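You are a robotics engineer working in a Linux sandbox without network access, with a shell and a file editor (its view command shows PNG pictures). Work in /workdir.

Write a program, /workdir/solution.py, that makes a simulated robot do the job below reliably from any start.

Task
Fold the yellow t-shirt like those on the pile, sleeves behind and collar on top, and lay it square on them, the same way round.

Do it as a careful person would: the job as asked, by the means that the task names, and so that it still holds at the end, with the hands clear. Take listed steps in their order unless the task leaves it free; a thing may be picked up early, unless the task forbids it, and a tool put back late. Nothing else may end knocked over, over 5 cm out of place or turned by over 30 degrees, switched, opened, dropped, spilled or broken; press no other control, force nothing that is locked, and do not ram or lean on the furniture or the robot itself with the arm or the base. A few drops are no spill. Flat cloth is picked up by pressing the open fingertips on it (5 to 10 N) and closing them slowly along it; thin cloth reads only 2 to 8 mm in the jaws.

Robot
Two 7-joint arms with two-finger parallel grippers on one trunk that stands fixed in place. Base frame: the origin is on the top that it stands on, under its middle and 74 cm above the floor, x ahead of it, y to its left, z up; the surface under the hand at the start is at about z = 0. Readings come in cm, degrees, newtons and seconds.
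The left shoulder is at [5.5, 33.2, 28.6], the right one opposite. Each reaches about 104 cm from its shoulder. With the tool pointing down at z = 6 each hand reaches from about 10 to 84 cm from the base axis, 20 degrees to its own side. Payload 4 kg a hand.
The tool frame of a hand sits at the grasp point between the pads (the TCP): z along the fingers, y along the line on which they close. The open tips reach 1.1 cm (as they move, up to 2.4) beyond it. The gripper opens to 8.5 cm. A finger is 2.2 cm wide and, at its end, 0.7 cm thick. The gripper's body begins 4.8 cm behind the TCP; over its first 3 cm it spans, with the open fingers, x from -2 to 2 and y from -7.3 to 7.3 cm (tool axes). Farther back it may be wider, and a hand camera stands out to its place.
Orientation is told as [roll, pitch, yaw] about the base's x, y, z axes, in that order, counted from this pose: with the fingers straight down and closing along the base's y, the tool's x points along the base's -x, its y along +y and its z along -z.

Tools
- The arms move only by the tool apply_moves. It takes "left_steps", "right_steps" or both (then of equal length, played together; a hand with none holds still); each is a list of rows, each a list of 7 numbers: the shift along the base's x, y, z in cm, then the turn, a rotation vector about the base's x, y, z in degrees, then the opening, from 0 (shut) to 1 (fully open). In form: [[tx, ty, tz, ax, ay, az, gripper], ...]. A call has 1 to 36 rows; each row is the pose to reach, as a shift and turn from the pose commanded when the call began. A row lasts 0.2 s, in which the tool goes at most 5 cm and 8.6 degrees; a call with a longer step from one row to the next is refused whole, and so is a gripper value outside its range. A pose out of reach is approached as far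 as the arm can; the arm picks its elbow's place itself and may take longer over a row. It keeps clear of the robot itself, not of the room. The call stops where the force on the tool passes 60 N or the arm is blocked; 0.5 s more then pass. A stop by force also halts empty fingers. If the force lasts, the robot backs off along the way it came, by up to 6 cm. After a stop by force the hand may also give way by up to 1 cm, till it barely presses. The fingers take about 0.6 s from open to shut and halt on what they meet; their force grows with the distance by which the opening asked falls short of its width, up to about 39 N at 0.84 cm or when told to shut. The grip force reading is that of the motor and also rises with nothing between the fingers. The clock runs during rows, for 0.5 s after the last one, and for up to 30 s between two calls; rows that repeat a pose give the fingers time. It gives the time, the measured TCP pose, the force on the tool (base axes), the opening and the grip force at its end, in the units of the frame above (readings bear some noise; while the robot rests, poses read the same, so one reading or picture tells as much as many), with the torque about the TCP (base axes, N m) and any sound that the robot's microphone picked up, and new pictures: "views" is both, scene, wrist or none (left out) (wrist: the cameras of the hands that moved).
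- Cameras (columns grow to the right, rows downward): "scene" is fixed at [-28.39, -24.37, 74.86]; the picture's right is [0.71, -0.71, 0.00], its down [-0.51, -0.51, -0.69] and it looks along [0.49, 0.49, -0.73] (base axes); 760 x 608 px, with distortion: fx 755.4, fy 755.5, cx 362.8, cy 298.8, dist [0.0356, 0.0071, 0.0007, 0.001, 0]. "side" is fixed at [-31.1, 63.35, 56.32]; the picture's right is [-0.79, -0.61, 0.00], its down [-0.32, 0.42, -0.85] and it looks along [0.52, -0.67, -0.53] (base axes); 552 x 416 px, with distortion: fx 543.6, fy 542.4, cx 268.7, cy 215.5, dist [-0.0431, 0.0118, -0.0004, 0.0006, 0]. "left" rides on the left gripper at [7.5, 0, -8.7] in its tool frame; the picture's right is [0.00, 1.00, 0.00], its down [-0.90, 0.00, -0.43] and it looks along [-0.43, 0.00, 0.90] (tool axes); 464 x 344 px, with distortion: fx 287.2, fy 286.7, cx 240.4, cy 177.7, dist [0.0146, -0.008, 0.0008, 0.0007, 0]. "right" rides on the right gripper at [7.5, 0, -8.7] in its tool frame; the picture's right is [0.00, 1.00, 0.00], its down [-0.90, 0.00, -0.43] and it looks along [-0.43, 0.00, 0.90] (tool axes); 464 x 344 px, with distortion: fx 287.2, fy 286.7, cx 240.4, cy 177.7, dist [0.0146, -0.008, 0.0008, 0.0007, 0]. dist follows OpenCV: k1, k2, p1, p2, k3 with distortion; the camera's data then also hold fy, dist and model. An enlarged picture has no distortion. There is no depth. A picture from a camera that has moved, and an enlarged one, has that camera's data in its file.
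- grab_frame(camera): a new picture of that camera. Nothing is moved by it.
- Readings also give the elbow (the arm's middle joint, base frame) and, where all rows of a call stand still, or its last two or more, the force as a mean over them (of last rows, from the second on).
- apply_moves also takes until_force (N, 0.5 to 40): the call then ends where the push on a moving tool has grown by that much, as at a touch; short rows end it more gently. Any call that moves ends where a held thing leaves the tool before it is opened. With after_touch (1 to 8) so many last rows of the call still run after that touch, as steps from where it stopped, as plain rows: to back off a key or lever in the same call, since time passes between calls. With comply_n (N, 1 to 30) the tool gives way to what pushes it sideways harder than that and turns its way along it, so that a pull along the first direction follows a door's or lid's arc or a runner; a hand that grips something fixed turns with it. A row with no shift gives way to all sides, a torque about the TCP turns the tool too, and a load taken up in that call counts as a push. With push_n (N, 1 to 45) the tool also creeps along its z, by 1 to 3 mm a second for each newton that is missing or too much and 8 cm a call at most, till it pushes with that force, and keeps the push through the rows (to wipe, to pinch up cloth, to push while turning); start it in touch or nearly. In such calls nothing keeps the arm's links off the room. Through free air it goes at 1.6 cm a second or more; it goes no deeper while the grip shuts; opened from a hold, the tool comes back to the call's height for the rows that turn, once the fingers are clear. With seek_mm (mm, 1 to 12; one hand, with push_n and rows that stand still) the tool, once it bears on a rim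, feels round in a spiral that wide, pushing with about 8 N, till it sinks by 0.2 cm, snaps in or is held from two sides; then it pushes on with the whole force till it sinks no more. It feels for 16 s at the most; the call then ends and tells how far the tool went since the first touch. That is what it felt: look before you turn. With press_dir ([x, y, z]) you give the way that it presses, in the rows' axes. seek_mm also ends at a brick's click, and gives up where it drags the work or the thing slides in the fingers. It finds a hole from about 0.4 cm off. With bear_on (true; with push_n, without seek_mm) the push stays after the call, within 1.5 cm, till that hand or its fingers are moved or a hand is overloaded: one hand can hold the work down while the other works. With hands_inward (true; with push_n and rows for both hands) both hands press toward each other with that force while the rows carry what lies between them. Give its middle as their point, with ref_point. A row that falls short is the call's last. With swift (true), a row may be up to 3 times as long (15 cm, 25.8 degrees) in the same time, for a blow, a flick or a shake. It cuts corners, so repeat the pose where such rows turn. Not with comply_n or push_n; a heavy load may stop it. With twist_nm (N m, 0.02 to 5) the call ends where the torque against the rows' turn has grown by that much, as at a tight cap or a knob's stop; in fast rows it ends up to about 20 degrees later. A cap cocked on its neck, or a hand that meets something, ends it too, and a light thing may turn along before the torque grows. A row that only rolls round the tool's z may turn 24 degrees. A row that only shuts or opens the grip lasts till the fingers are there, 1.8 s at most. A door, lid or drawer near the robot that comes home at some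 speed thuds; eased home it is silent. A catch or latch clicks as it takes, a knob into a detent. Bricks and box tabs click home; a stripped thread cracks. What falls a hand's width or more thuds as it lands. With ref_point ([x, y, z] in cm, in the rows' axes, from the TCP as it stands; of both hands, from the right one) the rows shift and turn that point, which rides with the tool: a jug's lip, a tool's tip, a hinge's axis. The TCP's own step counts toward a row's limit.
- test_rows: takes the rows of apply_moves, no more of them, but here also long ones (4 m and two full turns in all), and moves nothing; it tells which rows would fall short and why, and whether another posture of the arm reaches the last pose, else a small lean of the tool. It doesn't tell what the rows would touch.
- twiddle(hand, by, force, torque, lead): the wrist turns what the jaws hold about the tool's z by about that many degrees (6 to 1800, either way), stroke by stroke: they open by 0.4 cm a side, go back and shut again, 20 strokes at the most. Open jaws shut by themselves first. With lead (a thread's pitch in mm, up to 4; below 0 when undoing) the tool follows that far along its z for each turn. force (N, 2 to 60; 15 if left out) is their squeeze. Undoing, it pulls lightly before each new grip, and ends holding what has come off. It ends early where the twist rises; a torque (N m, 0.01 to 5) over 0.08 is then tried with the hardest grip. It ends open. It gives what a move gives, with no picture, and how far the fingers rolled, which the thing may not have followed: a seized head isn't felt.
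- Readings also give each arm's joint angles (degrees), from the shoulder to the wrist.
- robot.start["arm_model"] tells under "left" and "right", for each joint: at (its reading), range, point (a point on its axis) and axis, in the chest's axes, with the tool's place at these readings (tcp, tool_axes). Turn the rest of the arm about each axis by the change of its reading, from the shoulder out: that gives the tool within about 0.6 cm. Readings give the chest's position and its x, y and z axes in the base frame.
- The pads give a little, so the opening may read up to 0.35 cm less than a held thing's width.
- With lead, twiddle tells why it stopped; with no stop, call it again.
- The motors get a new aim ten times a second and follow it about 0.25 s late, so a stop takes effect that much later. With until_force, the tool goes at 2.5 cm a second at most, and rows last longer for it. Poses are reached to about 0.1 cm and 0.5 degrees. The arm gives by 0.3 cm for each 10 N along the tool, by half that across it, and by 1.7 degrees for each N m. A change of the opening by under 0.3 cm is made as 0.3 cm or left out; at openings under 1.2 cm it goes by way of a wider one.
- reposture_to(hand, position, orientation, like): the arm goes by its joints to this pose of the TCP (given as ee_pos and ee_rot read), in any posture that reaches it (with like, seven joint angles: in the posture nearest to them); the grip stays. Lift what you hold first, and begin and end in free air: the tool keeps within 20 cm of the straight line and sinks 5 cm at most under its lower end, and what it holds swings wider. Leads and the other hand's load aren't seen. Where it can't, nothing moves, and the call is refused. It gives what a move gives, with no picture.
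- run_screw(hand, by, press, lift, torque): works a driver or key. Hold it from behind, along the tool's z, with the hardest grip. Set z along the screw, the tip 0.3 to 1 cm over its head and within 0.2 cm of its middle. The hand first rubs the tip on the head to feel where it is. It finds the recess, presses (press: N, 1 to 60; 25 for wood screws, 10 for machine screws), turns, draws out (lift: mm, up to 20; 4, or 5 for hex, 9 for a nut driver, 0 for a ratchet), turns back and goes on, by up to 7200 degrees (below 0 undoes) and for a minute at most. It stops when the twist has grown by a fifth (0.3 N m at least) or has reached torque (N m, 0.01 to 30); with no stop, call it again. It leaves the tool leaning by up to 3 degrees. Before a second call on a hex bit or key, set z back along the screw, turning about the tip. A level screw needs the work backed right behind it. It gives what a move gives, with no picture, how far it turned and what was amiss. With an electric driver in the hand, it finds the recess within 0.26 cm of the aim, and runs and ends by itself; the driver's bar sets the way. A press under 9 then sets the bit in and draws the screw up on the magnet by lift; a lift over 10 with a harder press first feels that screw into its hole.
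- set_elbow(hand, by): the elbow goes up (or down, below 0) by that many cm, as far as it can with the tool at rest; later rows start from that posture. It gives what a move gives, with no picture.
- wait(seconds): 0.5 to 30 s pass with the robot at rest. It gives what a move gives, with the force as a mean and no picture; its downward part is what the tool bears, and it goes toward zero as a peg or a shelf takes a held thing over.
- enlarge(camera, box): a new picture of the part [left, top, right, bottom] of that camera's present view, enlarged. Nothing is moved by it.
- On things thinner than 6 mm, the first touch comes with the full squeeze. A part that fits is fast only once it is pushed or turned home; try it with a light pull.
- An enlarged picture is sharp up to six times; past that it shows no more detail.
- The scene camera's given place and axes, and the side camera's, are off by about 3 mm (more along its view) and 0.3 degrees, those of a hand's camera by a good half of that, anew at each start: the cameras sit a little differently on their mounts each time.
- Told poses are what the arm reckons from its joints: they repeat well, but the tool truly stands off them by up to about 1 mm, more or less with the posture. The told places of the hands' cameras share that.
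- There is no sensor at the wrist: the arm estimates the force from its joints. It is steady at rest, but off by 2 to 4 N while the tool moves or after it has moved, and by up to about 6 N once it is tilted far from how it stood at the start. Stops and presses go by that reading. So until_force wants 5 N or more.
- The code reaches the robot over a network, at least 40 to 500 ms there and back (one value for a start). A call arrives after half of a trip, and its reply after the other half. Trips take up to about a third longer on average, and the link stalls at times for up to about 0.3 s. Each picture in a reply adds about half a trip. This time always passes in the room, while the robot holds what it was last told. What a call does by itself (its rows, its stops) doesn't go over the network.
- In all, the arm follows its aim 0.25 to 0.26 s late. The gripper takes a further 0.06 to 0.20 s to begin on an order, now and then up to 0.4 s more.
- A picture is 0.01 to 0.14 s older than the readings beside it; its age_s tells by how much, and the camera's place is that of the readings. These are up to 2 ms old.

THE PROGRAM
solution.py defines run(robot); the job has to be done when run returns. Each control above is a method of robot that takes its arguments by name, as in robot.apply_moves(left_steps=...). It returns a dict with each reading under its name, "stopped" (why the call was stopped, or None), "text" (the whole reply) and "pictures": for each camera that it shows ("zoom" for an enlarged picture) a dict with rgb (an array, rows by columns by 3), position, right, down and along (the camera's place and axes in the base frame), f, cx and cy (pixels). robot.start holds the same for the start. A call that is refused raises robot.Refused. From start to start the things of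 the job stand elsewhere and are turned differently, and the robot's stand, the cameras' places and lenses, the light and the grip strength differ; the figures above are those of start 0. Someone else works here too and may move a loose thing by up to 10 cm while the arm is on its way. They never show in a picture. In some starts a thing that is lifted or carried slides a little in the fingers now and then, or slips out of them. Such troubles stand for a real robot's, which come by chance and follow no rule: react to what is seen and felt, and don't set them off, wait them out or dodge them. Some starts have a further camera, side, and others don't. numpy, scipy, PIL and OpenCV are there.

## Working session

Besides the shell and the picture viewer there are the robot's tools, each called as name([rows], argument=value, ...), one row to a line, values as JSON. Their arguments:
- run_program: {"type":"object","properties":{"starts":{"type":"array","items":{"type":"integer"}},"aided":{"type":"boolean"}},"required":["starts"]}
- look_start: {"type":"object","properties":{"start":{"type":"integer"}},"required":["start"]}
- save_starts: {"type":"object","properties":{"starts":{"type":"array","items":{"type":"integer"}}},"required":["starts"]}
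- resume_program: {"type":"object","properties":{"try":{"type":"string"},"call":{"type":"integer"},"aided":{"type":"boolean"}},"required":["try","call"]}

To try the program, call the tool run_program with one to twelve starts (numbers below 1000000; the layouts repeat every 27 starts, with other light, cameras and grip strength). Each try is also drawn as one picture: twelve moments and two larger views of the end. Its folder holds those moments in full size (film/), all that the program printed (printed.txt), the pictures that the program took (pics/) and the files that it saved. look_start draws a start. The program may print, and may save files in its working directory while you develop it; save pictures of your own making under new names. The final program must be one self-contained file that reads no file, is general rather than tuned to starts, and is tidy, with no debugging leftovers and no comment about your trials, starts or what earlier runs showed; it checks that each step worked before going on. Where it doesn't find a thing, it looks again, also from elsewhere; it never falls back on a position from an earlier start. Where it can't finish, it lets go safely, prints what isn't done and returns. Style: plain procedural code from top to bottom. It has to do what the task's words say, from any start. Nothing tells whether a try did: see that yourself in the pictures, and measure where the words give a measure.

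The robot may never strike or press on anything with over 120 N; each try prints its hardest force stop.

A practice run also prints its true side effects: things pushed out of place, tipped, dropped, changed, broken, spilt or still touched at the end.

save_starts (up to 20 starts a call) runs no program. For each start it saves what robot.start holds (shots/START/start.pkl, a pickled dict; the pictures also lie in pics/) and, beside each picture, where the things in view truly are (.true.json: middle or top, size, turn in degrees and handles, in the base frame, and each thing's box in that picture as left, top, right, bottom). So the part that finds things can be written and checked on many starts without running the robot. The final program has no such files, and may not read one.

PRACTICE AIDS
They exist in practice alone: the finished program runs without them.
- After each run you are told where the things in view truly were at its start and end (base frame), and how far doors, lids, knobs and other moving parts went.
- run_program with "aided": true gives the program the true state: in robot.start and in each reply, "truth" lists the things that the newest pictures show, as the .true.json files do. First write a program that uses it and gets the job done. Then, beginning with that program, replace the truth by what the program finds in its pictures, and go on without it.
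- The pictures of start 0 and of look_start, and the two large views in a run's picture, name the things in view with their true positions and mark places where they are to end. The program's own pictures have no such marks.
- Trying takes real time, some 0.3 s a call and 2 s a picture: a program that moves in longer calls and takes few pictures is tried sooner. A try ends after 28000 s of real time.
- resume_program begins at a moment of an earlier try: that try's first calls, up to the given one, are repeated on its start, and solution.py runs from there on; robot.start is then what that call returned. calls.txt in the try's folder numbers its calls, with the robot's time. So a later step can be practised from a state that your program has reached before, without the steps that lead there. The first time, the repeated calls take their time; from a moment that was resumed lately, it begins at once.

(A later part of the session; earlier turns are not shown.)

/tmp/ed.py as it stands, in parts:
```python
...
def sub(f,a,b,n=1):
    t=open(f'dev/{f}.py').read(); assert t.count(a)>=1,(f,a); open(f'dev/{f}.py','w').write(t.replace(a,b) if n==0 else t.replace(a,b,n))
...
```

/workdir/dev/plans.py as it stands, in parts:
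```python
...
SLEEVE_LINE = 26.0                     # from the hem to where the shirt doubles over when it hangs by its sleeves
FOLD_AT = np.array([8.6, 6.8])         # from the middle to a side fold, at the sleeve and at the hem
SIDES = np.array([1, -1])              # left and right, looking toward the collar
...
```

```bash
cd /workdir && cat dev/job.py; cat dev/build.py; cat dev/note.py
```

```text
from plans import *

# ---------------------------------------------------------------- looking

def ring(centre, radius, height=0.0):
    return at_height(centre + np.r_[[(0, 0)], radius * toward(np.arange(0, 360, 45))], height)


def survey():
    """Look all round for the wall and the table's edges; gives the rough places of the shirt and the pile."""
    robot, own = now["robot"], []
    first = [seen_by(camera, robot.start) for camera in robot.start["pictures"]]
    set_fingers(HANDS, AJAR)
    body = np.concatenate([room["posts"]] + [np.c_[balls(hand, joints_now(hand)), RADII] for hand in HANDS])
    normals = toward(np.arange(0, 360, 22.5))
    room["walls"] = (normals, (body[:, :2] @ normals.T + body[:, 3:]).max(0) + 4)    # till the wall is known, the arms stay drawn in
    for ways, lead in (((45, 315, 225, 135), 2.5), ((90, 0, 270, 180), 1.2)):
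        for way in ways:
            own += look_at(at_height([far * toward(way + aside) for far in (15, 30, 45, 60) for aside in range(-40, 41, 20)], 0), 66, 0.1)
        wall = find_wall(first + own, lead)
        if wall:
            break
    else:
        raise Trouble("the wall behind the table doesn't show")
    room["walls"] = (wall[0][None], np.array([wall[1]]))
    note('wall', [], round(heading(wall[0])), wall[1], np.round(now['dbg']))
    yellow, light, blind = map_table(own)
    for _ in range(3):
        note('survey', [], len(blind), blind.mean(0).round() if len(blind) else 0, peak_of(yellow), peak_of(light))
        if len(blind) > 120:
            own += look_at(at_height(blind[::len(blind) // 20], 0), 55, 0.2)
            yellow, light, blind = map_table(own)
    return peak_of(yellow), peak_of(light)


def find_pile(guess):
    """Measure the pile from a picture and, the first time, its height by touch."""
    used, top = [], room.get("pile", {}).get("top")
    for radius in (15, 15, 24, 32):
        pictures = look_at(ring(guess, radius, 3), min(2.4 * radius, 55), used=used)
        used += pictures
        pile = pictures and pile_outline(pictures[0], guess, (top or 4) - 0.9)
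        if pile and top is None:
            room["pile"] = dict(pile, top=4)
            top = press_on({"path": at_height([pile["middle"]] * 2, [6, 4]), "closing": heading(pile["way"]), "press": 0.8, "fussy": 1}, 5)
            pile = pile_outline(pictures[0], pile["middle"], top - 0.9)
        if pile and np.linalg.norm(pile["middle"] - guess) < radius - 9:
            room["pile"] = dict(pile, top=top)
            note('pile', [], pile['middle'].round(1), round(heading(pile['way']), 1), pile['size'].round(1), round(top, 2), now.get('Wh'))
            return
        guess = pile["middle"] if pile else guess
    raise Trouble("the pile doesn't show")


def find_shirt(expected, way, height, used=()):
    """The shirt as it lies now, looked for round the expected points and then farther afield; `way` is about that of its collar."""
    used, centre = list(used), (expected.min(0) + expected.max(0)) / 2
    for attempt in range(5):
        rim = expected[(expected @ toward(np.arange(0, 360, 30)).T).argmax(0)]
        rim = rim + (3 + 2 * attempt) * unit(rim - centre)
        targets = at_height(np.r_[rim, (rim + centre) / 2], 0)
        distance = 14 + 1.4 * np.linalg.norm(rim - centre, axis=1).max()
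        pictures = look_at(targets, distance, used=used)
        shirt = pictures and shirt_in(pictures, centre, height)
        if shirt and 25 < len(shirt["hidden"]) and np.linalg.norm(shirt["area"].mean(0) - centre) < 8:
            pictures += look_at(np.r_[targets, at_height(shirt["hidden"][::len(shirt["hidden"]) // 24], 0)], distance, used=used + pictures)
            shirt = shirt_in(pictures, centre, height)
        used += pictures
        if shirt:
            slant = np.linalg.norm(pictures[0]["position"][:2] - shirt["area"].mean(0)) / pictures[0]["position"][2]
            note('shirt', [], len(pictures), shirt['area'].mean(0).round(1), round(len(shirt['area']) * CELL ** 2), 'hidden', len(shirt['hidden']), 'slant', round(slant, 2))
            if (len(shirt["hidden"]) <= 25 + 25 * attempt) and slant < 0.5 + 0.15 * attempt:
                keep('look', dict(shirt, way=way, pictures=pictures))  # DEBUG
                return dict(shirt, way=way, pictures=used)
            expected = shirt["outline"]
            centre = (expected.min(0) + expected.max(0)) / 2
        else:
            expected = centre + (expected - centre) * 1.4
    raise Trouble("the shirt doesn't show whole")


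# ---------------------------------------------------------------- handling cloth

def pinch_and_path(grip):
    """The goals that bring the open fingers down on a grip, and those along its path, with its pause for the cloth to hang still."""
    down = [fingertips_at(grip["path"][0] + z * UP, grip["tools"][0], grip.get("opening", AJAR)) for z in (3, 1.2, 0)]
    return down, [fingertips_at(tip, tool, grip.get("press", 0)) for k, (tip, tool) in enumerate(zip(grip["path"], grip["tools"]))
                  for _ in range(6 if k == grip.get("pause") else 1)]


def approach(choices):
    """Bring the hands over the easiest of the choices of grips that the arms get through; gives the plan."""
    for attempt in range(5):
        cost, plan = easiest(choices)
        note('plan', [], round(cost, 1), {h: (np.round(p['path'][0], 1).tolist(), np.round(p['tools'][0][:, 2], 2).tolist(), round(heading(p['tools'][0][:, 1]) - p['closing']) % 180) for h, p in (plan or {}).items()})
        if plan is None:
            raise Trouble("the hands can't reach")
        goals = {hand: grip["joints"] for hand, grip in plan.items()}
        if len(plan) == 1:
            (hand, grip), = plan.items()
            goals[OTHER[hand]] = out_of_the_way(OTHER[hand], grip["bodies"])
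        if take_postures(goals):
            if shortfall({hand: sum(pinch_and_path(grip), []) for hand, grip in plan.items()}) < 0.5 + attempt:
                return plan
            now["missed"] += [grip["joints"] for grip in plan.values()]
            tried = [id(grip["path"]) for grip in plan.values()]
            choices = [(toll + 15 * (id(grips[0]["path"]) in tried), grips) for toll, grips in choices]
    raise Trouble("the arms find no way to the shirt")


def follow(legs, speed):
    """Move through the goals and tell how many were passed; one goal that an arm just can't reach is left out."""
    done, count = 0, len(next(iter(legs.values())))
    for left_out in (1, 0):
        if done == count or move({hand: leg[done:] for hand, leg in legs.items()}, speed):
            return count
        done += sum(np.linalg.norm([goal[0] - aim_now(hand)[0] for goal in leg[done:]], axis=1) for hand, leg in legs.items()).argmin()
        if now["reply"]["stopped"]:
            break
        done += left_out
    return done


def withdraw(wipes):
    """Open the hands a little, stroke the pinched cloth flat by the given shifts, and lift them clear."""
    legs = {}
    for hand, wipe in wipes.items():
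        tcp, tool = aim_now(hand)
        opening, end = max(AJAR, now[hand]["opening"]), tcp + at_height(wipe, 0.6)
        legs[hand] = [(tcp, tool, opening), (tcp + at_height(0.6 * wipe, 0.1), tool, opening), (end, tool, opening),
                      (end + 2 * UP, tool, opening), (end + max(HOVER + 3.5 - end[2], 6) * UP, tool, AJAR)]
    follow(legs, 3)


def holding(plan):
    """Whether the jaws are as far apart as the layers of each grip keep them."""
    return all(grip.get("thickness", 0.06) < now["reply"][hand + "_opening"] < 1.6 for hand, grip in plan.items())


def carry(choices, shirt):
    """Pinch the shirt, take it along the grips' paths and let go; tells whether that was done. What slips on the way is put back."""
    if time.time() - now['t0'] > 4200: raise Trouble('too slow')  # DEBUG
    plan = approach(choices)
    hand = next(iter(plan))
    if shirt and has_moved(shirt, seen_by(hand, now["robot"].grab_frame(camera=hand)), plan[hand]["path"][0, :2]):
        return False
    legs = {hand: pinch_and_path(grip)[1] for hand, grip in plan.items()}
    move({hand: pinch_and_path(grip)[0] for hand, grip in plan.items()}, 2.5)
    move({hand: [(aim_now(hand)[0] + 0.08 * UP, aim_now(hand)[1], 0)] for hand in plan})
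    count = len(legs[hand]) - 1
    #FINAL done = follow({hand: leg[1:] for hand, leg in legs.items()}, 3.5) if holding(plan) else 0
    done = (filmed if now.get("film") else follow)({hand: leg[1:] for hand, leg in legs.items()}, 3.5) if holding(plan) else 0  # DEBUG
    if count - 2 <= done < count:
        done += follow({hand: leg[done + 1:] for hand, leg in legs.items()}, 3.5)
    if 0 < done < count:
        follow({hand: leg[done:0:-1] + [(leg[0][0] + UP, *leg[0][1:])] for hand, leg in legs.items()}, 3.5)
    withdraw({hand: grip["wipe"] if "wipe" in grip and done == count else np.zeros(2) for hand, grip in plan.items()})
    note('carried', [], done == count, done, count)
    return done == count


def press_on(grip, force):
    """Set the open fingertips down on something and, along the grip's path, slide it; gives the height of the touch."""
    (hand, grip), = approach([(0, [grip])]).items()
    start, tool, opening = grip["path"][0], grip["tools"][0], grip["press"]
    move({hand: [fingertips_at(at_height(start[:2], 6.5), tool, opening)]})
    table_level = fingertips_at(at_height(start[:2], 0), tool, opening)
    move({hand: [table_level]}, 1, until_force=force)
    height = now["reply"][hand + "_ee_pos"][2] - table_level[0][2]
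    if np.ptp(grip["path"][:, :2], axis=0).any() or np.any(grip.get("spin", 0)):
        follow({hand: [fingertips_at(at_height(tip[:2], height - 0.05), tool, opening) for tip, tool in zip(grip["path"][1:], grip["tools"][1:])]}, 2.5)
    withdraw({hand: np.zeros(2)})
    return height


def within_reach(shirt, choices_of, bearable, fixed_end):
    """Slide the shirt, if its grips cost more than is bearable, to where both hands can do them; gives the shirt as it then lies."""
    for attempt in range(6):
        cost = easiest(choices_of(shirt))[0]
        note('reach', [], round(cost, 1))
        if cost < bearable + 12 * attempt:
            break
        route = plan_slide(shirt, choices_of, fixed_end)
        if route is None or np.abs(route[-1] - route[0]).max() < 1:
            break
        for count in range(len(route), 1, -1):
            grip = {"path": at_height(route[:count, :2], 1.0), "spin": route[:count, 2], "closing": 0, "press": 0.8, "fussy": 1}
            if plan_grips([grip])[0] < 15 + 2 * count:
                break
        press_on(grip, 7)
        shirt = slid(shirt, route[count - 1])
        shirt = find_shirt(shirt["outline"], shirt["way"], shirt["height"])
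    return shirt


# ---------------------------------------------------------------- the steps

def patch(frame, low, high, half):
    return spot(frame, [low, low, high, high], np.array([-1, 1, 1, -1]) * half)


def size_of(shirt):
    along, aside = within(frame_of(shirt), shirt["area"])
    return np.percentile(along, 99.9), np.ptp(np.percentile(aside, (0.1, 99.9)))


def sleeve_tips(shirt, frame):
    """The middles of the outermost ends to the left and to the right."""
    aside = within(frame, shirt["area"])[1]
    return np.array([shirt["area"][side * aside > (side * aside).max() - 1.6].mean(0) for side in SIDES])


def lay_out(shirt, frame):
    """Take the shirt by its sleeves and lay it out face down; its collar part is then still doubled over."""
    def choices_of(shirt):
        sleeves = sleeves_in_heap(shirt) if size_of(shirt)[1] < 1.5 * SPAN else None
        return lay_choices(frame, *sleeves or (sleeve_tips(shirt, frame_of(shirt)), [heading(shirt["way"]) + 90] * 2))

    for _ in range(4):
        if size_of(shirt)[1] < 1.5 * SPAN and sleeves_in_heap(shirt) is None:
            shirt = find_shirt(shirt["outline"], shirt["way"], shirt["height"], shirt["pictures"])
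        shirt = within_reach(shirt, choices_of, 16, fixed_end=True)
        note('=== lay', [], now.get('cuff'))
        held = carry(choices_of(shirt), shirt)
        shirt = find_shirt(np.r_[patch(frame, 0, SLEEVE_LINE, BODY), patch(frame, 26, 29, SPAN)] if held else shirt["outline"], frame[1], 0.5)
        length, width = size_of(shirt)
        note('laid', [], round(length, 1), round(width, 1), 'print', round(len(shirt['print']) * CELL ** 2), np.round(within(frame, frame_of(shirt)[0]), 1))
        if width > 1.75 * SPAN and length > SLEEVE_LINE - 4:
            return shirt
    raise Trouble("the shirt isn't laid out")


def spread(shirt, place):
    """Open the doubled collar part; where there is no room for the swing, draw the shirt back first."""
    for _ in range(4):
        frame = frame_of(shirt)
        drag = np.clip(within(place, frame[0])[0], 5.5, 11)
        note('=== spread', [], np.round(within(place, frame[0]), 1), round(wrapped(heading(frame[1]) - heading(place[1]))))
        choices = spread_choices(shirt, frame, drag)
        carry(choices if easiest(choices)[1] else pull_choices(shirt, frame, -4), shirt)
        shirt = find_shirt(np.r_[patch(frame, -drag, LENGTH - drag, BODY), patch(frame, 22 - drag, 32 - drag, SPAN)], frame[1], 0.4)
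        if np.median(ends_at(shirt, frame_of(shirt), np.arange(-12, 13, 2))[:, 0]) > SLEEVE_LINE + 3:
            return shirt
    raise Trouble("the shirt isn't spread")


def shoulders_lack(shirt):
    """By how much the shirt is too short at its two shoulders."""
    return SHOULDER - ends_at(shirt, frame_of(shirt), 9 * SIDES)[:, 0]


def is_tucked(shirt, leeway):
    """Whether the collar doesn't show, or a shoulder falls short by more than the leeway."""
    return neck_of(shirt, frame_of(shirt)) is None or bool(shoulders_lack(shirt).max() > leeway)


def smooth(shirt, place):
    """Pull out pleats and tucks, which show in the outline, by drawing the shirt to and fro about its place."""
    for attempt in range(5):
        frame, lack, tucked = frame_of(shirt), shoulders_lack(shirt).mean(), is_tucked(shirt, 2.5 + attempt / 2)
        ahead = within(place, frame[0])[0]
        note('spread size', [], np.round(size_of(shirt), 1), shoulders_lack(shirt).round(1), neck_of(shirt, frame) is not None, 'ahead', round(ahead, 1))
        lengths = [-6] * bool(tucked and ahead > -2 or ahead > 5)
        lengths += [max(lack + 1.2, -ahead, tucked * (6 - ahead))] * bool(tucked and ahead < 4 or lack > 1 + attempt / 2 or ahead < -2.5)
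        lengths = [length for length in lengths if easiest(pull_choices(shirt, frame, length), 30 + 10 * max(lack, 1))[1]]
        if not lengths:
            break
        note('=== pull', [], round(lengths[0], 1))
        carry(pull_choices(shirt, frame, lengths[0]), shirt)
        shirt = find_shirt(np.r_[shirt["outline"], shirt["outline"] + lengths[0] * frame[1]], frame[1], 0.4)
    return shirt


def flatten(shirt, laid, place):
    """Lay the crumpled shirt out flat and face down, once more if it doesn't come smooth."""
    for _ in range(2):
        shirt = smooth(spread(lay_out(shirt, laid), place), place)
        note('flat size', [], np.round(size_of(shirt), 1), shoulders_lack(shirt).round(1), is_tucked(shirt, 4.5))
        if not is_tucked(shirt, 4.5):
            break
    if shoulders_lack(shirt).mean() > 4 or len(shirt["print"]) * CELL ** 2 > 25:
        raise Trouble("the shirt doesn't lie smooth and face down")
    return shirt


def middle_line(shirt, side, half):
    """The frame through the middles of hem and collar; the hem's is `half` in from the edge opposite to the side."""
    frame = frame_of(shirt)
    edge = np.median(edges_at(shirt, frame, np.arange(2, 9))[:, int(side > 0)])
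    frame = (spot(frame, 0, edge + side * half), frame[1])
    neck = neck_of(shirt, frame)
    note('neck', [], neck is not None and np.round(within(frame, neck), 1))
    return frame if neck is None else (frame[0], unit(neck - frame[0]))


def fold_sides(shirt):
    """Fold each side in, with its sleeve; where the hands can't do that together, they do it one after the other."""
    widths, half = FOLD_AT, np.ptp(np.median(edges_at(shirt, frame_of(shirt), np.arange(2, 9)), axis=0)) / 2
    for side in SIDES[np.argsort(off_pile(sleeve_tips(shirt, frame_of(shirt))))]:
        for attempt in range(4):
            frame = middle_line(shirt, side, half)
            reached = side * edges_at(shirt, frame, np.arange(2, 33, 2))[:, int(side < 0)]
            choices = side_choices(shirt, frame, side, widths)
            if attempt: note('reached', [], reached.round(1))  # DEBUG
            if not choices:
                break
            if attempt == 3:
                raise Trouble("a side isn't folded in")
            note('=== side', [], side, np.round(widths, 1), len(choices[0][1]))
            if easiest(choices, 80)[1]:
                held = carry(choices, shirt)
            else:
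                held = all(carry([(toll, grips[k:k + 1]) for toll, grips in choices], shirt if k == 0 else None) for k in range(len(choices[0][1])))
            shirt = find_shirt(shirt["outline"][side * within(frame, shirt["outline"])[1] < (11 if held else SPAN + 5)], frame[1], 0.6)
        half = np.median(reached[:4])
        widths = FOLD_AT + np.clip(FOLD_AT - [np.median(reached[9:]), half], -2, 2) / 2
    return shirt


def fold_in_half(shirt):
    """Fold the hem up to the shoulders."""
    for _ in range(3):
        shirt = within_reach(shirt, lambda shirt: half_choices(shirt, frame_of(shirt)), 100, fixed_end=False)
        frame = frame_of(shirt)
        note('=== half', [], np.round(size_of(shirt), 1), np.ptp(edges_at(shirt, frame, np.arange(2, 33, 3)), axis=1).round(1))
        held = carry(half_choices(shirt, frame), shirt)
        shirt = find_shirt(patch(frame, LENGTH / 2 - 1 if held else 0, LENGTH + 1, 10), frame[1], 1.2)
        note('stack', [], np.round(size_of(shirt), 1))
        if size_of(shirt)[0] < 0.7 * LENGTH:
            return shirt
    raise Trouble("the shirt isn't folded in half")


def misfit(shirt):
    """How far the shirt reaches beyond the pile at the collar, at the foot, to the left and to the right, and by how many degrees it is turned."""
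    pile = room["pile"]
    along, aside = within((pile["middle"], pile["way"]), shirt["area"])
    beyond = np.percentile([along, -along, aside, -aside], 99.5, axis=1) - np.repeat(pile["size"], 2) / 2
    return beyond, wrapped(heading(frame_of(shirt)[1]) - heading(pile["way"]))


def sticking_out(shirt):
    """The largest step in the folded shirt's sides, as where a lower layer peeps out."""
    edges = edges_at(shirt, frame_of(shirt), np.arange(2, size_of(shirt)[0] - 3, 0.5))
    return np.abs(edges[4:] - edges[:-4]).max()


def put_on_pile(shirt):
    """Turn the folded shirt face up onto the pile, and lay it anew while it isn't square on it."""
    def choices_of(shirt):
        frame, pile, length = frame_of(shirt), room["pile"], size_of(shirt)[0]
        turn_over = off_pile(shirt["area"].mean(0)) > 0
        length = np.clip(length + 1.5 * turn_over, 19.5, 21.5)        # the pinch draws the upper layer out a little
        inset = 1 + 0.5 * bool(misses) if turn_over else max(misfit(shirt)[0][1] + 0.7, 1)        # on the pile, the pinch has to lie within its edge
        end = (spot((pile["middle"] + shift, pile["way"]), inset - 1 - length / 2, 0), pile["way"])
        edges = edges_at(shirt, frame, [2, 3, 4]).mean(0)
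        asides = edges.mean() + SIDES * max(np.ptp(edges) / 2 - 2.2, 5.6)
        pinches = spot(frame, ends_at(shirt, frame, asides)[:, 1] + inset, asides)
        return [(toll, [dict(grip, thickness=0.06 if misses > 1 else 0.35) for grip in pile_grips(frame[1], pinches, 1.03 * asides, end, turn_over, lean_over)])
                for toll, lean_over in ((0, 15), (2 if turn_over else 10, 5))]

    shift, layings, misses = np.zeros(2), 0, 0
    while misses < 4:
        if off_pile(shirt["area"].mean(0)) > 0:
            shirt = within_reach(shirt, choices_of, 16, fixed_end=True)
            find_pile(room["pile"]["middle"])
        elif easiest(choices_of(shirt))[1] is None:
            break
        note('=== transfer', [], np.round(size_of(shirt), 1))
        held, pile = carry(choices_of(shirt), shirt), room["pile"]
        shirt = find_shirt(ring(pile["middle"], 13)[:, :2] if held else shirt["outline"], pile["way"] if held else shirt["way"], 1.0)
        if not held or off_pile(shirt["area"].mean(0)) > 0:
            misses += 1
            continue
        beyond, askew = misfit(shirt)
        note('RESULT', [], beyond.round(1), round(askew), np.round(size_of(shirt), 1), 'out', round(sticking_out(shirt), 1))
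        if np.abs(beyond).max() < 2.2 and np.abs(beyond[::2] + beyond[1::2]).max() < 2.5 and abs(askew) < 6.5 and sticking_out(shirt) < 1.5:
            return
        offset = spot((0, pile["way"]), beyond[0] - beyond[1], beyond[2] - beyond[3]) / 2
        layings += 1
        if layings == 3 or np.linalg.norm(offset) < 0.5 and abs(askew) < 3 and layings == 2:
            break
        shift, misses = shift - 0.7 * offset, 0
    raise Trouble("the folded shirt isn't square on the pile")


def let_go():
    """Open the hands and lift those that are low."""
    for hand in HANDS:
        if aim_now(hand)[0][2] < HOVER or now[hand]["opening"] < AJAR:
            withdraw({hand: np.zeros(2)})


def run(robot):
    now.update(robot=robot, reply=robot.start)
    read_arms(robot.start)
    try:
        heap, pile = survey()
        find_pile(pile)
        chart_reach()
        #FINAL laid, place = choose_frame()
        laid, place = cached_frame(choose_frame)  # DEBUG
        note('place', [], spot(place, LENGTH / 2, 0).round(), round(heading(place[1])), round(within(place, laid[0])[0], 1), [round(easiest(g)[0]) for g in usual_steps(place, within(place, laid[0])[0])])
        shirt = find_shirt(ring(heap, 12)[:, :2], place[1], 1.2)
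        shirt = flatten(shirt, laid, place)
        shirt = fold_sides(shirt)
        shirt = fold_in_half(shirt)
        put_on_pile(shirt)
    except (Trouble, robot.Refused) as trouble:
        let_go()
        print("Not done:", trouble)
        note('TROUBLE', [], trouble)
    except Exception:  # DEBUG
        note('CRASH', [], traceback.format_exc()[-900:])  # DEBUG
# python dev/build.py [final] : joins the parts into solution.py
import sys,re
final='final' in sys.argv; out=''
for name in ('arm','see','plans','job'):
    t=open(f'/workdir/dev/{name}.py').read()
    t=re.sub(r'^from (arm|see|plans) import \*\n+','',t)
    t=t.replace("exec(open('/workdir/dev/note.py').read())  # DEBUG\n",'' if final else '\n\n'+open('/workdir/dev/note.py').read())
    out+=t.rstrip()+'\n\n\n'
if final: out=out.replace('#FINAL ','')
if final: out=''.join(l for l in out.splitlines(True) if '# DEBUG' not in l and not l.strip().startswith('note('))
open('/workdir/solution.py','w').write(out.rstrip()+'\n'); compile(out,'solution','exec'); print(len(out.splitlines()),'lines')
import time, os, traceback
def note(tag, hands=(), *more):
    r = now['reply']; now.setdefault('t0', time.time())
    with open('log.txt', 'a') as f:
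        print(f"[{time.time()-now['t0']:.0f}s t={r['t']}]", tag, *more, 'STOP '+str(r['stopped'])[:120] if r['stopped'] and hands else '', file=f)
        if tag != 'hop':
            for h in hands: print('    ', h, r[h+'_ee_pos'], r[h+'_ee_rot'], 'F', r[h+'_contact_force'], 'open', r[h+'_opening'], np.round(r[h+'_joint angles']).astype(int).tolist(), file=f)
        if hands and 'short' in r['text']: print('     SHORT', [l for l in r['text'].split('\n') if 'short' in l], file=f)
        for t in r.get('truth', []) or []:
            if 'yellow' in t['name']:
                if t != now.get('Y') and tag != 'hop': print('     own', t['own_corners'], 'neck', t['neck'], 'open', t['lies_open'], 'top', t['top_z'], file=f)
                now['Y'] = t
            if 'white' in t['name']: now['Wh'] = (t['centre'], t['yaw'] + 90)
def keep(tag, shirt, **more):
    import pickle
    now['kept'] = now.get('kept', 0) + 1
    pickle.dump((tag, shirt, room, now.get('Y'), more), open(f"state{now['kept']:02d}.pkl", 'wb'))
def variant(*options):
    try: return options[int(os.getcwd().split('start')[-1].split('_')[0]) // 27 % len(options)]
    except ValueError: return options[0]
def cached_frame(choose):
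    import pickle
    f = f"/workdir/frames/fr{int(os.getcwd().split('start')[-1].split('_')[0]) % 27}.pkl"
    return pickle.load(open(f, 'rb')) if os.path.exists(f) else choose()
def filmed(legs, speed):
    count = len(next(iter(legs.values()))); ks = sorted({0, 2, count // 2 - 3, count - 5, count - 3, count - 2, count - 1, count})
    for a, b in zip(ks, ks[1:]):
        if follow({h: leg[a:b] for h, leg in legs.items()}, speed) < b - a: return a
        mid = np.mean([now['reply'][h + '_ee_pos'] for h in legs], axis=0) - (0, 0, 9)
        row = []
        for c in ('scene', 'side'):
            if c not in now['robot'].start['pictures']: continue
            p = now['robot'].start['pictures'][c]; uv, d = project(p, mid); r = p['f'] * 22 / d; H, W = p['rgb'].shape[:2]
            u, v = np.clip(uv[0], r, W - r), np.clip(uv[1], r, H - r)
            row.append(cv2.resize(now['robot'].enlarge(camera=c, box=[int(u - r + 1), int(v - r + 1), int(u + r - 1), int(v + r - 1)])['pictures']['zoom']['rgb'], (280, 280)))
        now.setdefault('frames', []).append(np.vstack(row))
    cv2.imwrite('flight.png', np.hstack(now['frames'][-7:])[..., ::-1])
    return count
```

```bash
cd /workdir && ls -d runs/* 2>/dev/null | tail -12; ls; cat /tmp/t11.py; cat /tmp/t10.py; sed -n 318,324p dev/arm.py
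```

```text
runs/030_start677
runs/030_start678
runs/030_start681
runs/030_start682
runs/030_start684
runs/030_start690
runs/030_start692
runs/030_start693
runs/030_start695
runs/030_start696
runs/030_start697
runs/030_start701
dev
frames
pics
runs
shots
solution.py
start0
import sys,glob,re
import numpy as np
for r in sys.argv[1:]:
  for d in sorted(glob.glob(f'/workdir/runs/{r}_start*'),key=lambda d:int(d.split('start')[-1])%27):
    t=open(d+'/log.txt').read()
    for part in t.split('=== side')[1:]:
        pl=re.findall(r'\] plan (\S+) (.*)',part.split('carried')[0]); re_=re.search(r'reached \[([^\]]*)\]',part,re.S)
        if not pl or not re_: continue
        R=np.array(re_[1].split(),float)
        G=re.findall(r"'(left|right)': \(\[[^\]]*\], \[([^\]]*)\], (\d+)",pl[-1][1])
        mv=re.findall(r'\] move \w+ .*\n((?:     (?:left|right) .*\n){1,2})',part)
        g=lambda m:{h:(float(z),float(o)) for h,z,o in re.findall(r'(left|right) .* F \[\S+ \S+ (\S+)\] open (\S+)',m)}
        print(d[-12:],'%2d'%(int(d.split('start')[-1])%27),re.sub(r'\s+',' ',part.split('\n')[0]).ljust(20),'cost',pl[-1][0].rjust(5),'sleeve %.1f mid %.1f hem %.1f'%(np.median(R[10:]),np.median(R[5:9]),np.median(R[:3])),' '.join(f"{h[0]} sk{k} tilt{np.degrees(np.arccos(-float(z.split(',')[2]))):.0f} o{g(mv[1]).get(h,(0,0))[1]}" for h,z,k in G))
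import sys,glob,re
for r in sys.argv[1:]:
  for d in sorted(glob.glob(f'/workdir/runs/{r}_start*'),key=lambda d:int(d.split('start')[-1])%27):
    t=open(d+'/log.txt').read(); first=re.search(r'=== side (-?1)',t)
    for part in t.split('=== transfer')[1:2]:
        mv=re.findall(r'\] move \w+ .*\n((?:     (?:left|right) .*\n){2})',part); res=re.search(r'RESULT(.*)',part); pl=re.findall(r'\] plan (\S+) (.*)',part.split('carried')[0])
        if len(mv)<3 or not res: continue
        g=lambda m:{h:(float(z),float(o)) for h,z,o in re.findall(r'(left|right) .* F \[\S+ \S+ (\S+)\] open (\S+)',m)}
        sk=dict(re.findall(r"'(left|right)': \(\[[^\]]*\], \[[^\]]*\], (\d+)",pl[-1][1]))
        print(d[-12:],int(d.split('start')[-1])%27,part.split('\n')[0],'first',first and first[1],'cost',pl[-1][0],' '.join(f"{h[0]}: sk{sk[h]} F{g(mv[0])[h][0]} o{g(mv[1])[h][1]}>{g(mv[2])[h][1]}" for h in ('left','right')),'|',re.sub(r'\s+',' ',res[1]))
    nodes = np.r_[aside[strain(hand, aside, miss) < 4 + strain(hand, ends, 0)[:, None]], plain[np.abs(plain[:, 0] - ends[:, 0].mean()) < np.ptp(ends[:, 0]) / 2 + 70]]
    nodes = np.r_[ends, nodes[spare(nodes) > min(least.min(), 1.5)]]
    lengths = np.linalg.norm((nodes[:, None] - nodes) * SWEEP, axis=-1)
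    is_plain = np.isin(nodes[:, 0], plain[:, 0])
    linked = lengths.argsort(1).argsort(1) < 7
    linked |= (lengths + NEVER * ~is_plain).argsort(1).argsort(1) < np.where(np.arange(len(nodes)) < 2, 40, 5)[:, None]
    linked[0, 1] = True
```

```bash
cd /workdir && python /tmp/t11.py 026 027 028 029 030 2>/dev/null | cut -c1-150 | tail -90
```

```text
027_start648  0  -1 [9. 8.] 2        cost   7.5 sleeve 8.8 mid 8.6 hem 8.0 l sk0 tilt20 o0.2 r sk0 tilt11 o0.24
027_start648  0  1 [9.1 8. ] 2       cost   9.6 sleeve 8.4 mid 8.3 hem 8.1 l sk0 tilt11 o0.32 r sk15 tilt20 o0.24
027_start649  1  -1 [9. 8.] 2        cost  22.8 sleeve 6.5 mid 6.7 hem 6.0 l sk165 tilt30 o0.32 r sk0 tilt30 o0.32
027_start649  1  1 [10. 9.] 2        cost   2.7 sleeve 10.2 mid 10.0 hem 9.7 l sk0 tilt11 o0.44 r sk0 tilt0 o0.24
027_start651  3  -1 [9. 8.] 2        cost  14.8 sleeve 7.8 mid 7.6 hem 6.9 l sk0 tilt11 o0.44 r sk0 tilt11 o0.32
027_start651  3  1 [9.6 8.5] 2       cost   2.2 sleeve 8.9 mid 8.9 hem 9.1 l sk0 tilt11 o0.28 r sk0 tilt0 o0.24
027_start657  9  -1 [9. 8.] 2        cost  22.9 sleeve 8.6 mid 8.4 hem 7.3 l sk0 tilt0 o0.24 r sk0 tilt11 o0.43
027_start657  9  1 [9.3 8.3] 2       cost  42.1 sleeve 7.5 mid 8.5 hem 8.9 r sk30 tilt0 o0.32 l sk165 tilt0 o0.24
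027_start660 12  1 [9. 8.] 2         cost   4.9 sleeve 9.1 mid 9.1 hem 8.4 r sk0 tilt11 o0.37 l sk0 tilt0 o0.24
027_start660 12  -1 [9. 7.7] 2       cost   9.6 sleeve 8.3 mid 8.3 hem 7.9 r sk0 tilt0 o0.24 l sk0 tilt11 o0.24
027_start662 14  -1 [9. 8.] 2        cost   5.6 sleeve 8.4 mid 8.4 hem 8.1 l sk0 tilt20 o0.21 r sk0 tilt11 o0.25
027_start662 14  1 [9.3 7.9] 2       cost  13.5 sleeve 8.1 mid 7.9 hem 7.7 l sk0 tilt11 o0.29 r sk0 tilt11 o0.29
027_start663 15  -1 [9. 8.] 2        cost  19.6 sleeve 8.7 mid 8.9 hem 7.2 l sk0 tilt0 o0.32 r sk0 tilt11 o0.44
027_start663 15  1 [9.2 8.3] 2       cost  21.3 sleeve 8.6 mid 9.0 hem 8.8 l sk165 tilt20 o0.24 r sk165 tilt20 o0.64
027_start665 17  -1 [9. 8.] 2        cost   9.6 sleeve 8.1 mid 8.6 hem 8.6 l sk165 tilt20 o0.2 r sk0 tilt11 o0.23
027_start665 17  1 [9.4 7.7] 2       cost   6.4 sleeve 8.9 mid 8.4 hem 7.5 l sk0 tilt11 o0.23 r sk0 tilt0 o0.29
027_start668 20  -1 [9. 8.] 2        cost  17.7 sleeve 8.6 mid 8.6 hem 7.9 l sk0 tilt0 o0.2 r sk0 tilt11 o0.24
027_start668 20  1 [9.2 8. ] 2       cost  28.8 sleeve 11.0 mid 9.5 hem 8.0 r sk0 tilt0 o0.32 l sk0 tilt0 o0.28
027_start668 20  1 [9.2 8. ] 1       cost   3.2 sleeve 9.4 mid 9.6 hem 8.0 r sk0 tilt0 o0.52
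027_start669 21  -1 [9. 8.] 2        cost  10.7 sleeve 8.1 mid 8.1 hem 7.5 l sk165 tilt20 o0.21 r sk0 tilt11 o0.27
027_start669 21  1 [9.4 8.2] 2       cost  12.5 sleeve 9.2 mid 9.4 hem 9.1 l sk0 tilt11 o0.39 r sk0 tilt11 o0.24
027_start672 24  -1 [9. 8.] 2        cost   4.0 sleeve 8.0 mid 8.1 hem 7.9 l sk0 tilt20 o0.36 r sk0 tilt11 o0.23
027_start672 24  1 [9.5 8. ] 2       cost  11.1 sleeve 8.5 mid 8.3 hem 7.5 l sk0 tilt11 o0.23 r sk15 tilt20 o0.33
030_start677  2  -1 [8.6 6.8] 2      cost  15.1 sleeve 8.2 mid 7.8 hem 7.0 l sk0 tilt0 o0.35 r sk0 tilt20 o0.19
030_start677  2  1 [8.8 6.7] 2       cost  26.7 sleeve 8.2 mid 7.5 hem 6.3 r sk0 tilt0 o0.27 l sk15 tilt11 o0.32
030_start678  3  -1 [8.6 6.8] 2      cost  14.7 sleeve 8.1 mid 8.1 hem 7.3 l sk165 tilt20 o0.2 r sk0 tilt11 o0.24
030_start678  3  1 [8.8 6.5] 2       cost   2.9 sleeve 9.6 mid 9.0 hem 8.5 l sk0 tilt11 o0.28 r sk0 tilt0 o0.24
030_start681  6  -1 [8.6 6.8] 2      cost  10.3 sleeve 7.8 mid 7.5 hem 6.9 l sk0 tilt0 o0.24 r sk0 tilt11 o0.28
030_start681  6  1 [9.1 6.8] 2       cost  62.3 sleeve 6.3 mid 6.8 hem 5.7 l sk15 tilt30 o0.2 r sk150 tilt30 o0.2
030_start682  7  1 [8.6 6.8] 2       cost   1.9 sleeve 8.1 mid 7.8 hem 7.2 l sk0 tilt0 o0.19 r sk0 tilt0 o0.19
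030_start682  7  -1 [8.8 6.6] 2      cost  13.7 sleeve 7.8 mid 7.5 hem 6.5 l sk0 tilt30 o0.19 r sk0 tilt0 o0.31
030_start684  9  -1 [8.6 6.8] 2      cost  19.4 sleeve 7.9 mid 7.2 hem 6.4 l sk0 tilt0 o0.4 r sk0 tilt20 o0.23
030_start684  9  1 [9. 7.] 2         cost  19.1 sleeve 8.2 mid 8.0 hem 7.6 r sk0 tilt0 o0.36 l sk15 tilt11 o0.23
030_start692 17  -1 [8.6 6.8] 2      cost  19.4 sleeve 7.5 mid 8.0 hem 7.2 l sk165 tilt11 o0.39 r sk0 tilt0 o0.25
030_start692 17  1 [9.1 6.6] 2       cost   2.8 sleeve 8.5 mid 8.2 hem 7.4 l sk0 tilt11 o0.28 r sk0 tilt0 o0.25
030_start693 18  1 [8.6 6.8] 2       cost  34.4 sleeve 7.2 mid 6.5 hem 5.7 r sk15 tilt20 o0.24 l sk0 tilt20 o0.28
030_start693 18  -1 [9.3 7.3] 2      cost   6.2 sleeve 8.2 mid 8.5 hem 7.6 r sk0 tilt11 o0.28 l sk0 tilt0 o0.28
030_start695 20  -1 [8.6 6.8] 2      cost  16.1 sleeve 8.1 mid 7.8 hem 7.1 l sk0 tilt0 o0.24 r sk0 tilt11 o0.2
030_start695 20  1 [8.9 6.6] 2       cost  12.0 sleeve 7.0 mid 7.7 hem 6.9 r sk165 tilt11 o0.28 l sk0 tilt11 o0.28
030_start696 21  -1 [8.6 6.8] 2      cost  11.2 sleeve 6.8 mid 6.6 hem 6.6 l sk165 tilt20 o0.15 r sk0 tilt11 o0.33
030_start696 21  1 [9.5 6.9] 2       cost   4.8 sleeve 9.0 mid 8.8 hem 8.1 l sk0 tilt11 o0.29 r sk0 tilt0 o0.24
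030_start701 26  -1 [8.6 6.8] 2      cost  18.7 sleeve 8.0 mid 7.8 hem 7.1 l sk0 tilt0 o0.24 r sk0 tilt20 o0.24
030_start701 26  1 [8.9 6.6] 2       cost  19.2 sleeve 8.7 mid 8.7 hem 7.9 r sk0 tilt0 o0.36 l sk15 tilt0 o0.24
```

```bash
cd /workdir && cat > /tmp/t12.py <<'E'
import sys,glob,re
import numpy as np
for d in sorted(glob.glob('/workdir/runs/0[12]*_start*')):
    try: t=open(d+'/log.txt').read()
    except: continue
    for part in t.split('=== side')[1:]:
        head=part.split('\n')[0]; part=part.split('=== ')[0]
        pl=re.findall(r'\] plan (\S+) (.*)',part); re_=re.search(r'reached \[([^\]]*)\]',part,re.S)
        if head.strip().endswith('2') and pl and pl[0][1].count('(')==1:
            print(d[-14:],int(d.split('start')[-1])%27,head,[p[0] for p in pl],re_ and re.sub(r'\s+',' ',re_[1]))
E
python /tmp/t12.py; python /tmp/t11.py 020 021 022 023 024 025 2>/dev/null | awk '{for(i=1;i<=NF;i++) if($i=="cost" && $(i+1)>30) print}' | cut -c1-150
```

```text
022_start612 18  1 [9.3 8.1]         cost  32.0 sleeve 8.7 mid 8.7 hem 8.5 l sk0 tilt11 o0.32 r sk30 tilt30 o0.32
```

```bash
cd /workdir && python - <<'E'
import sys; sys.path.insert(0,'/tmp')
from ed import *
sub('plans','FOLD_AT = np.array([8.6, 6.8]) ','FOLD_AT = np.array([8.9, 6.6]) ')
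sub('job','widths = FOLD_AT + np.clip(FOLD_AT - [np.median(reached[9:]), half], -2, 2) / 2','widths = FOLD_AT + np.clip(FOLD_AT - [np.median(reached[9:]), half], -2, (2, 0)) / 2')
E
cat /tmp/ed.py; grep -n "FOLD_AT" dev/plans.py dev/job.py
```

```text
import re,os
os.chdir('/workdir')
def sub(f,a,b,n=1):
    t=open(f'dev/{f}.py').read(); assert t.count(a)>=1,(f,a); open(f'dev/{f}.py','w').write(t.replace(a,b) if n==0 else t.replace(a,b,n))
def fn(f,name,new):
    t=open(f'dev/{f}.py').read(); m=re.search(r'^def '+name+r'\(.*?(?=^def |^# -----|^exec|\Z)',t,re.S|re.M); assert m,name
    open(f'dev/{f}.py','w').write(t[:m.start()]+(new.strip('\n')+'\n\n\n' if new else '')+t[m.end():])
dev/plans.py:10:FOLD_AT = np.array([8.9, 6.6])         # from the middle to a side fold, at the sleeve and at the hem
dev/plans.py:207:            half_choices(usual_shirt(frame, LENGTH, FOLD_AT[1]), frame),
dev/plans.py:208:            *(side_choices(usual_shirt(frame, LENGTH, SPAN), frame, side, FOLD_AT) for side in SIDES)]
dev/job.py:298:    widths, half = FOLD_AT, np.ptp(np.median(edges_at(shirt, frame_of(shirt), np.arange(2, 9)), axis=0)) / 2
dev/job.py:316:        widths = FOLD_AT + np.clip(FOLD_AT - [np.median(reached[9:]), half], -2, (2, 0)) / 2
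```

```bash
cd /workdir && mv frames frames_030 && mkdir frames && python dev/build.py && cp -r dev /tmp/dev_031
```

```text
1579 lines
```

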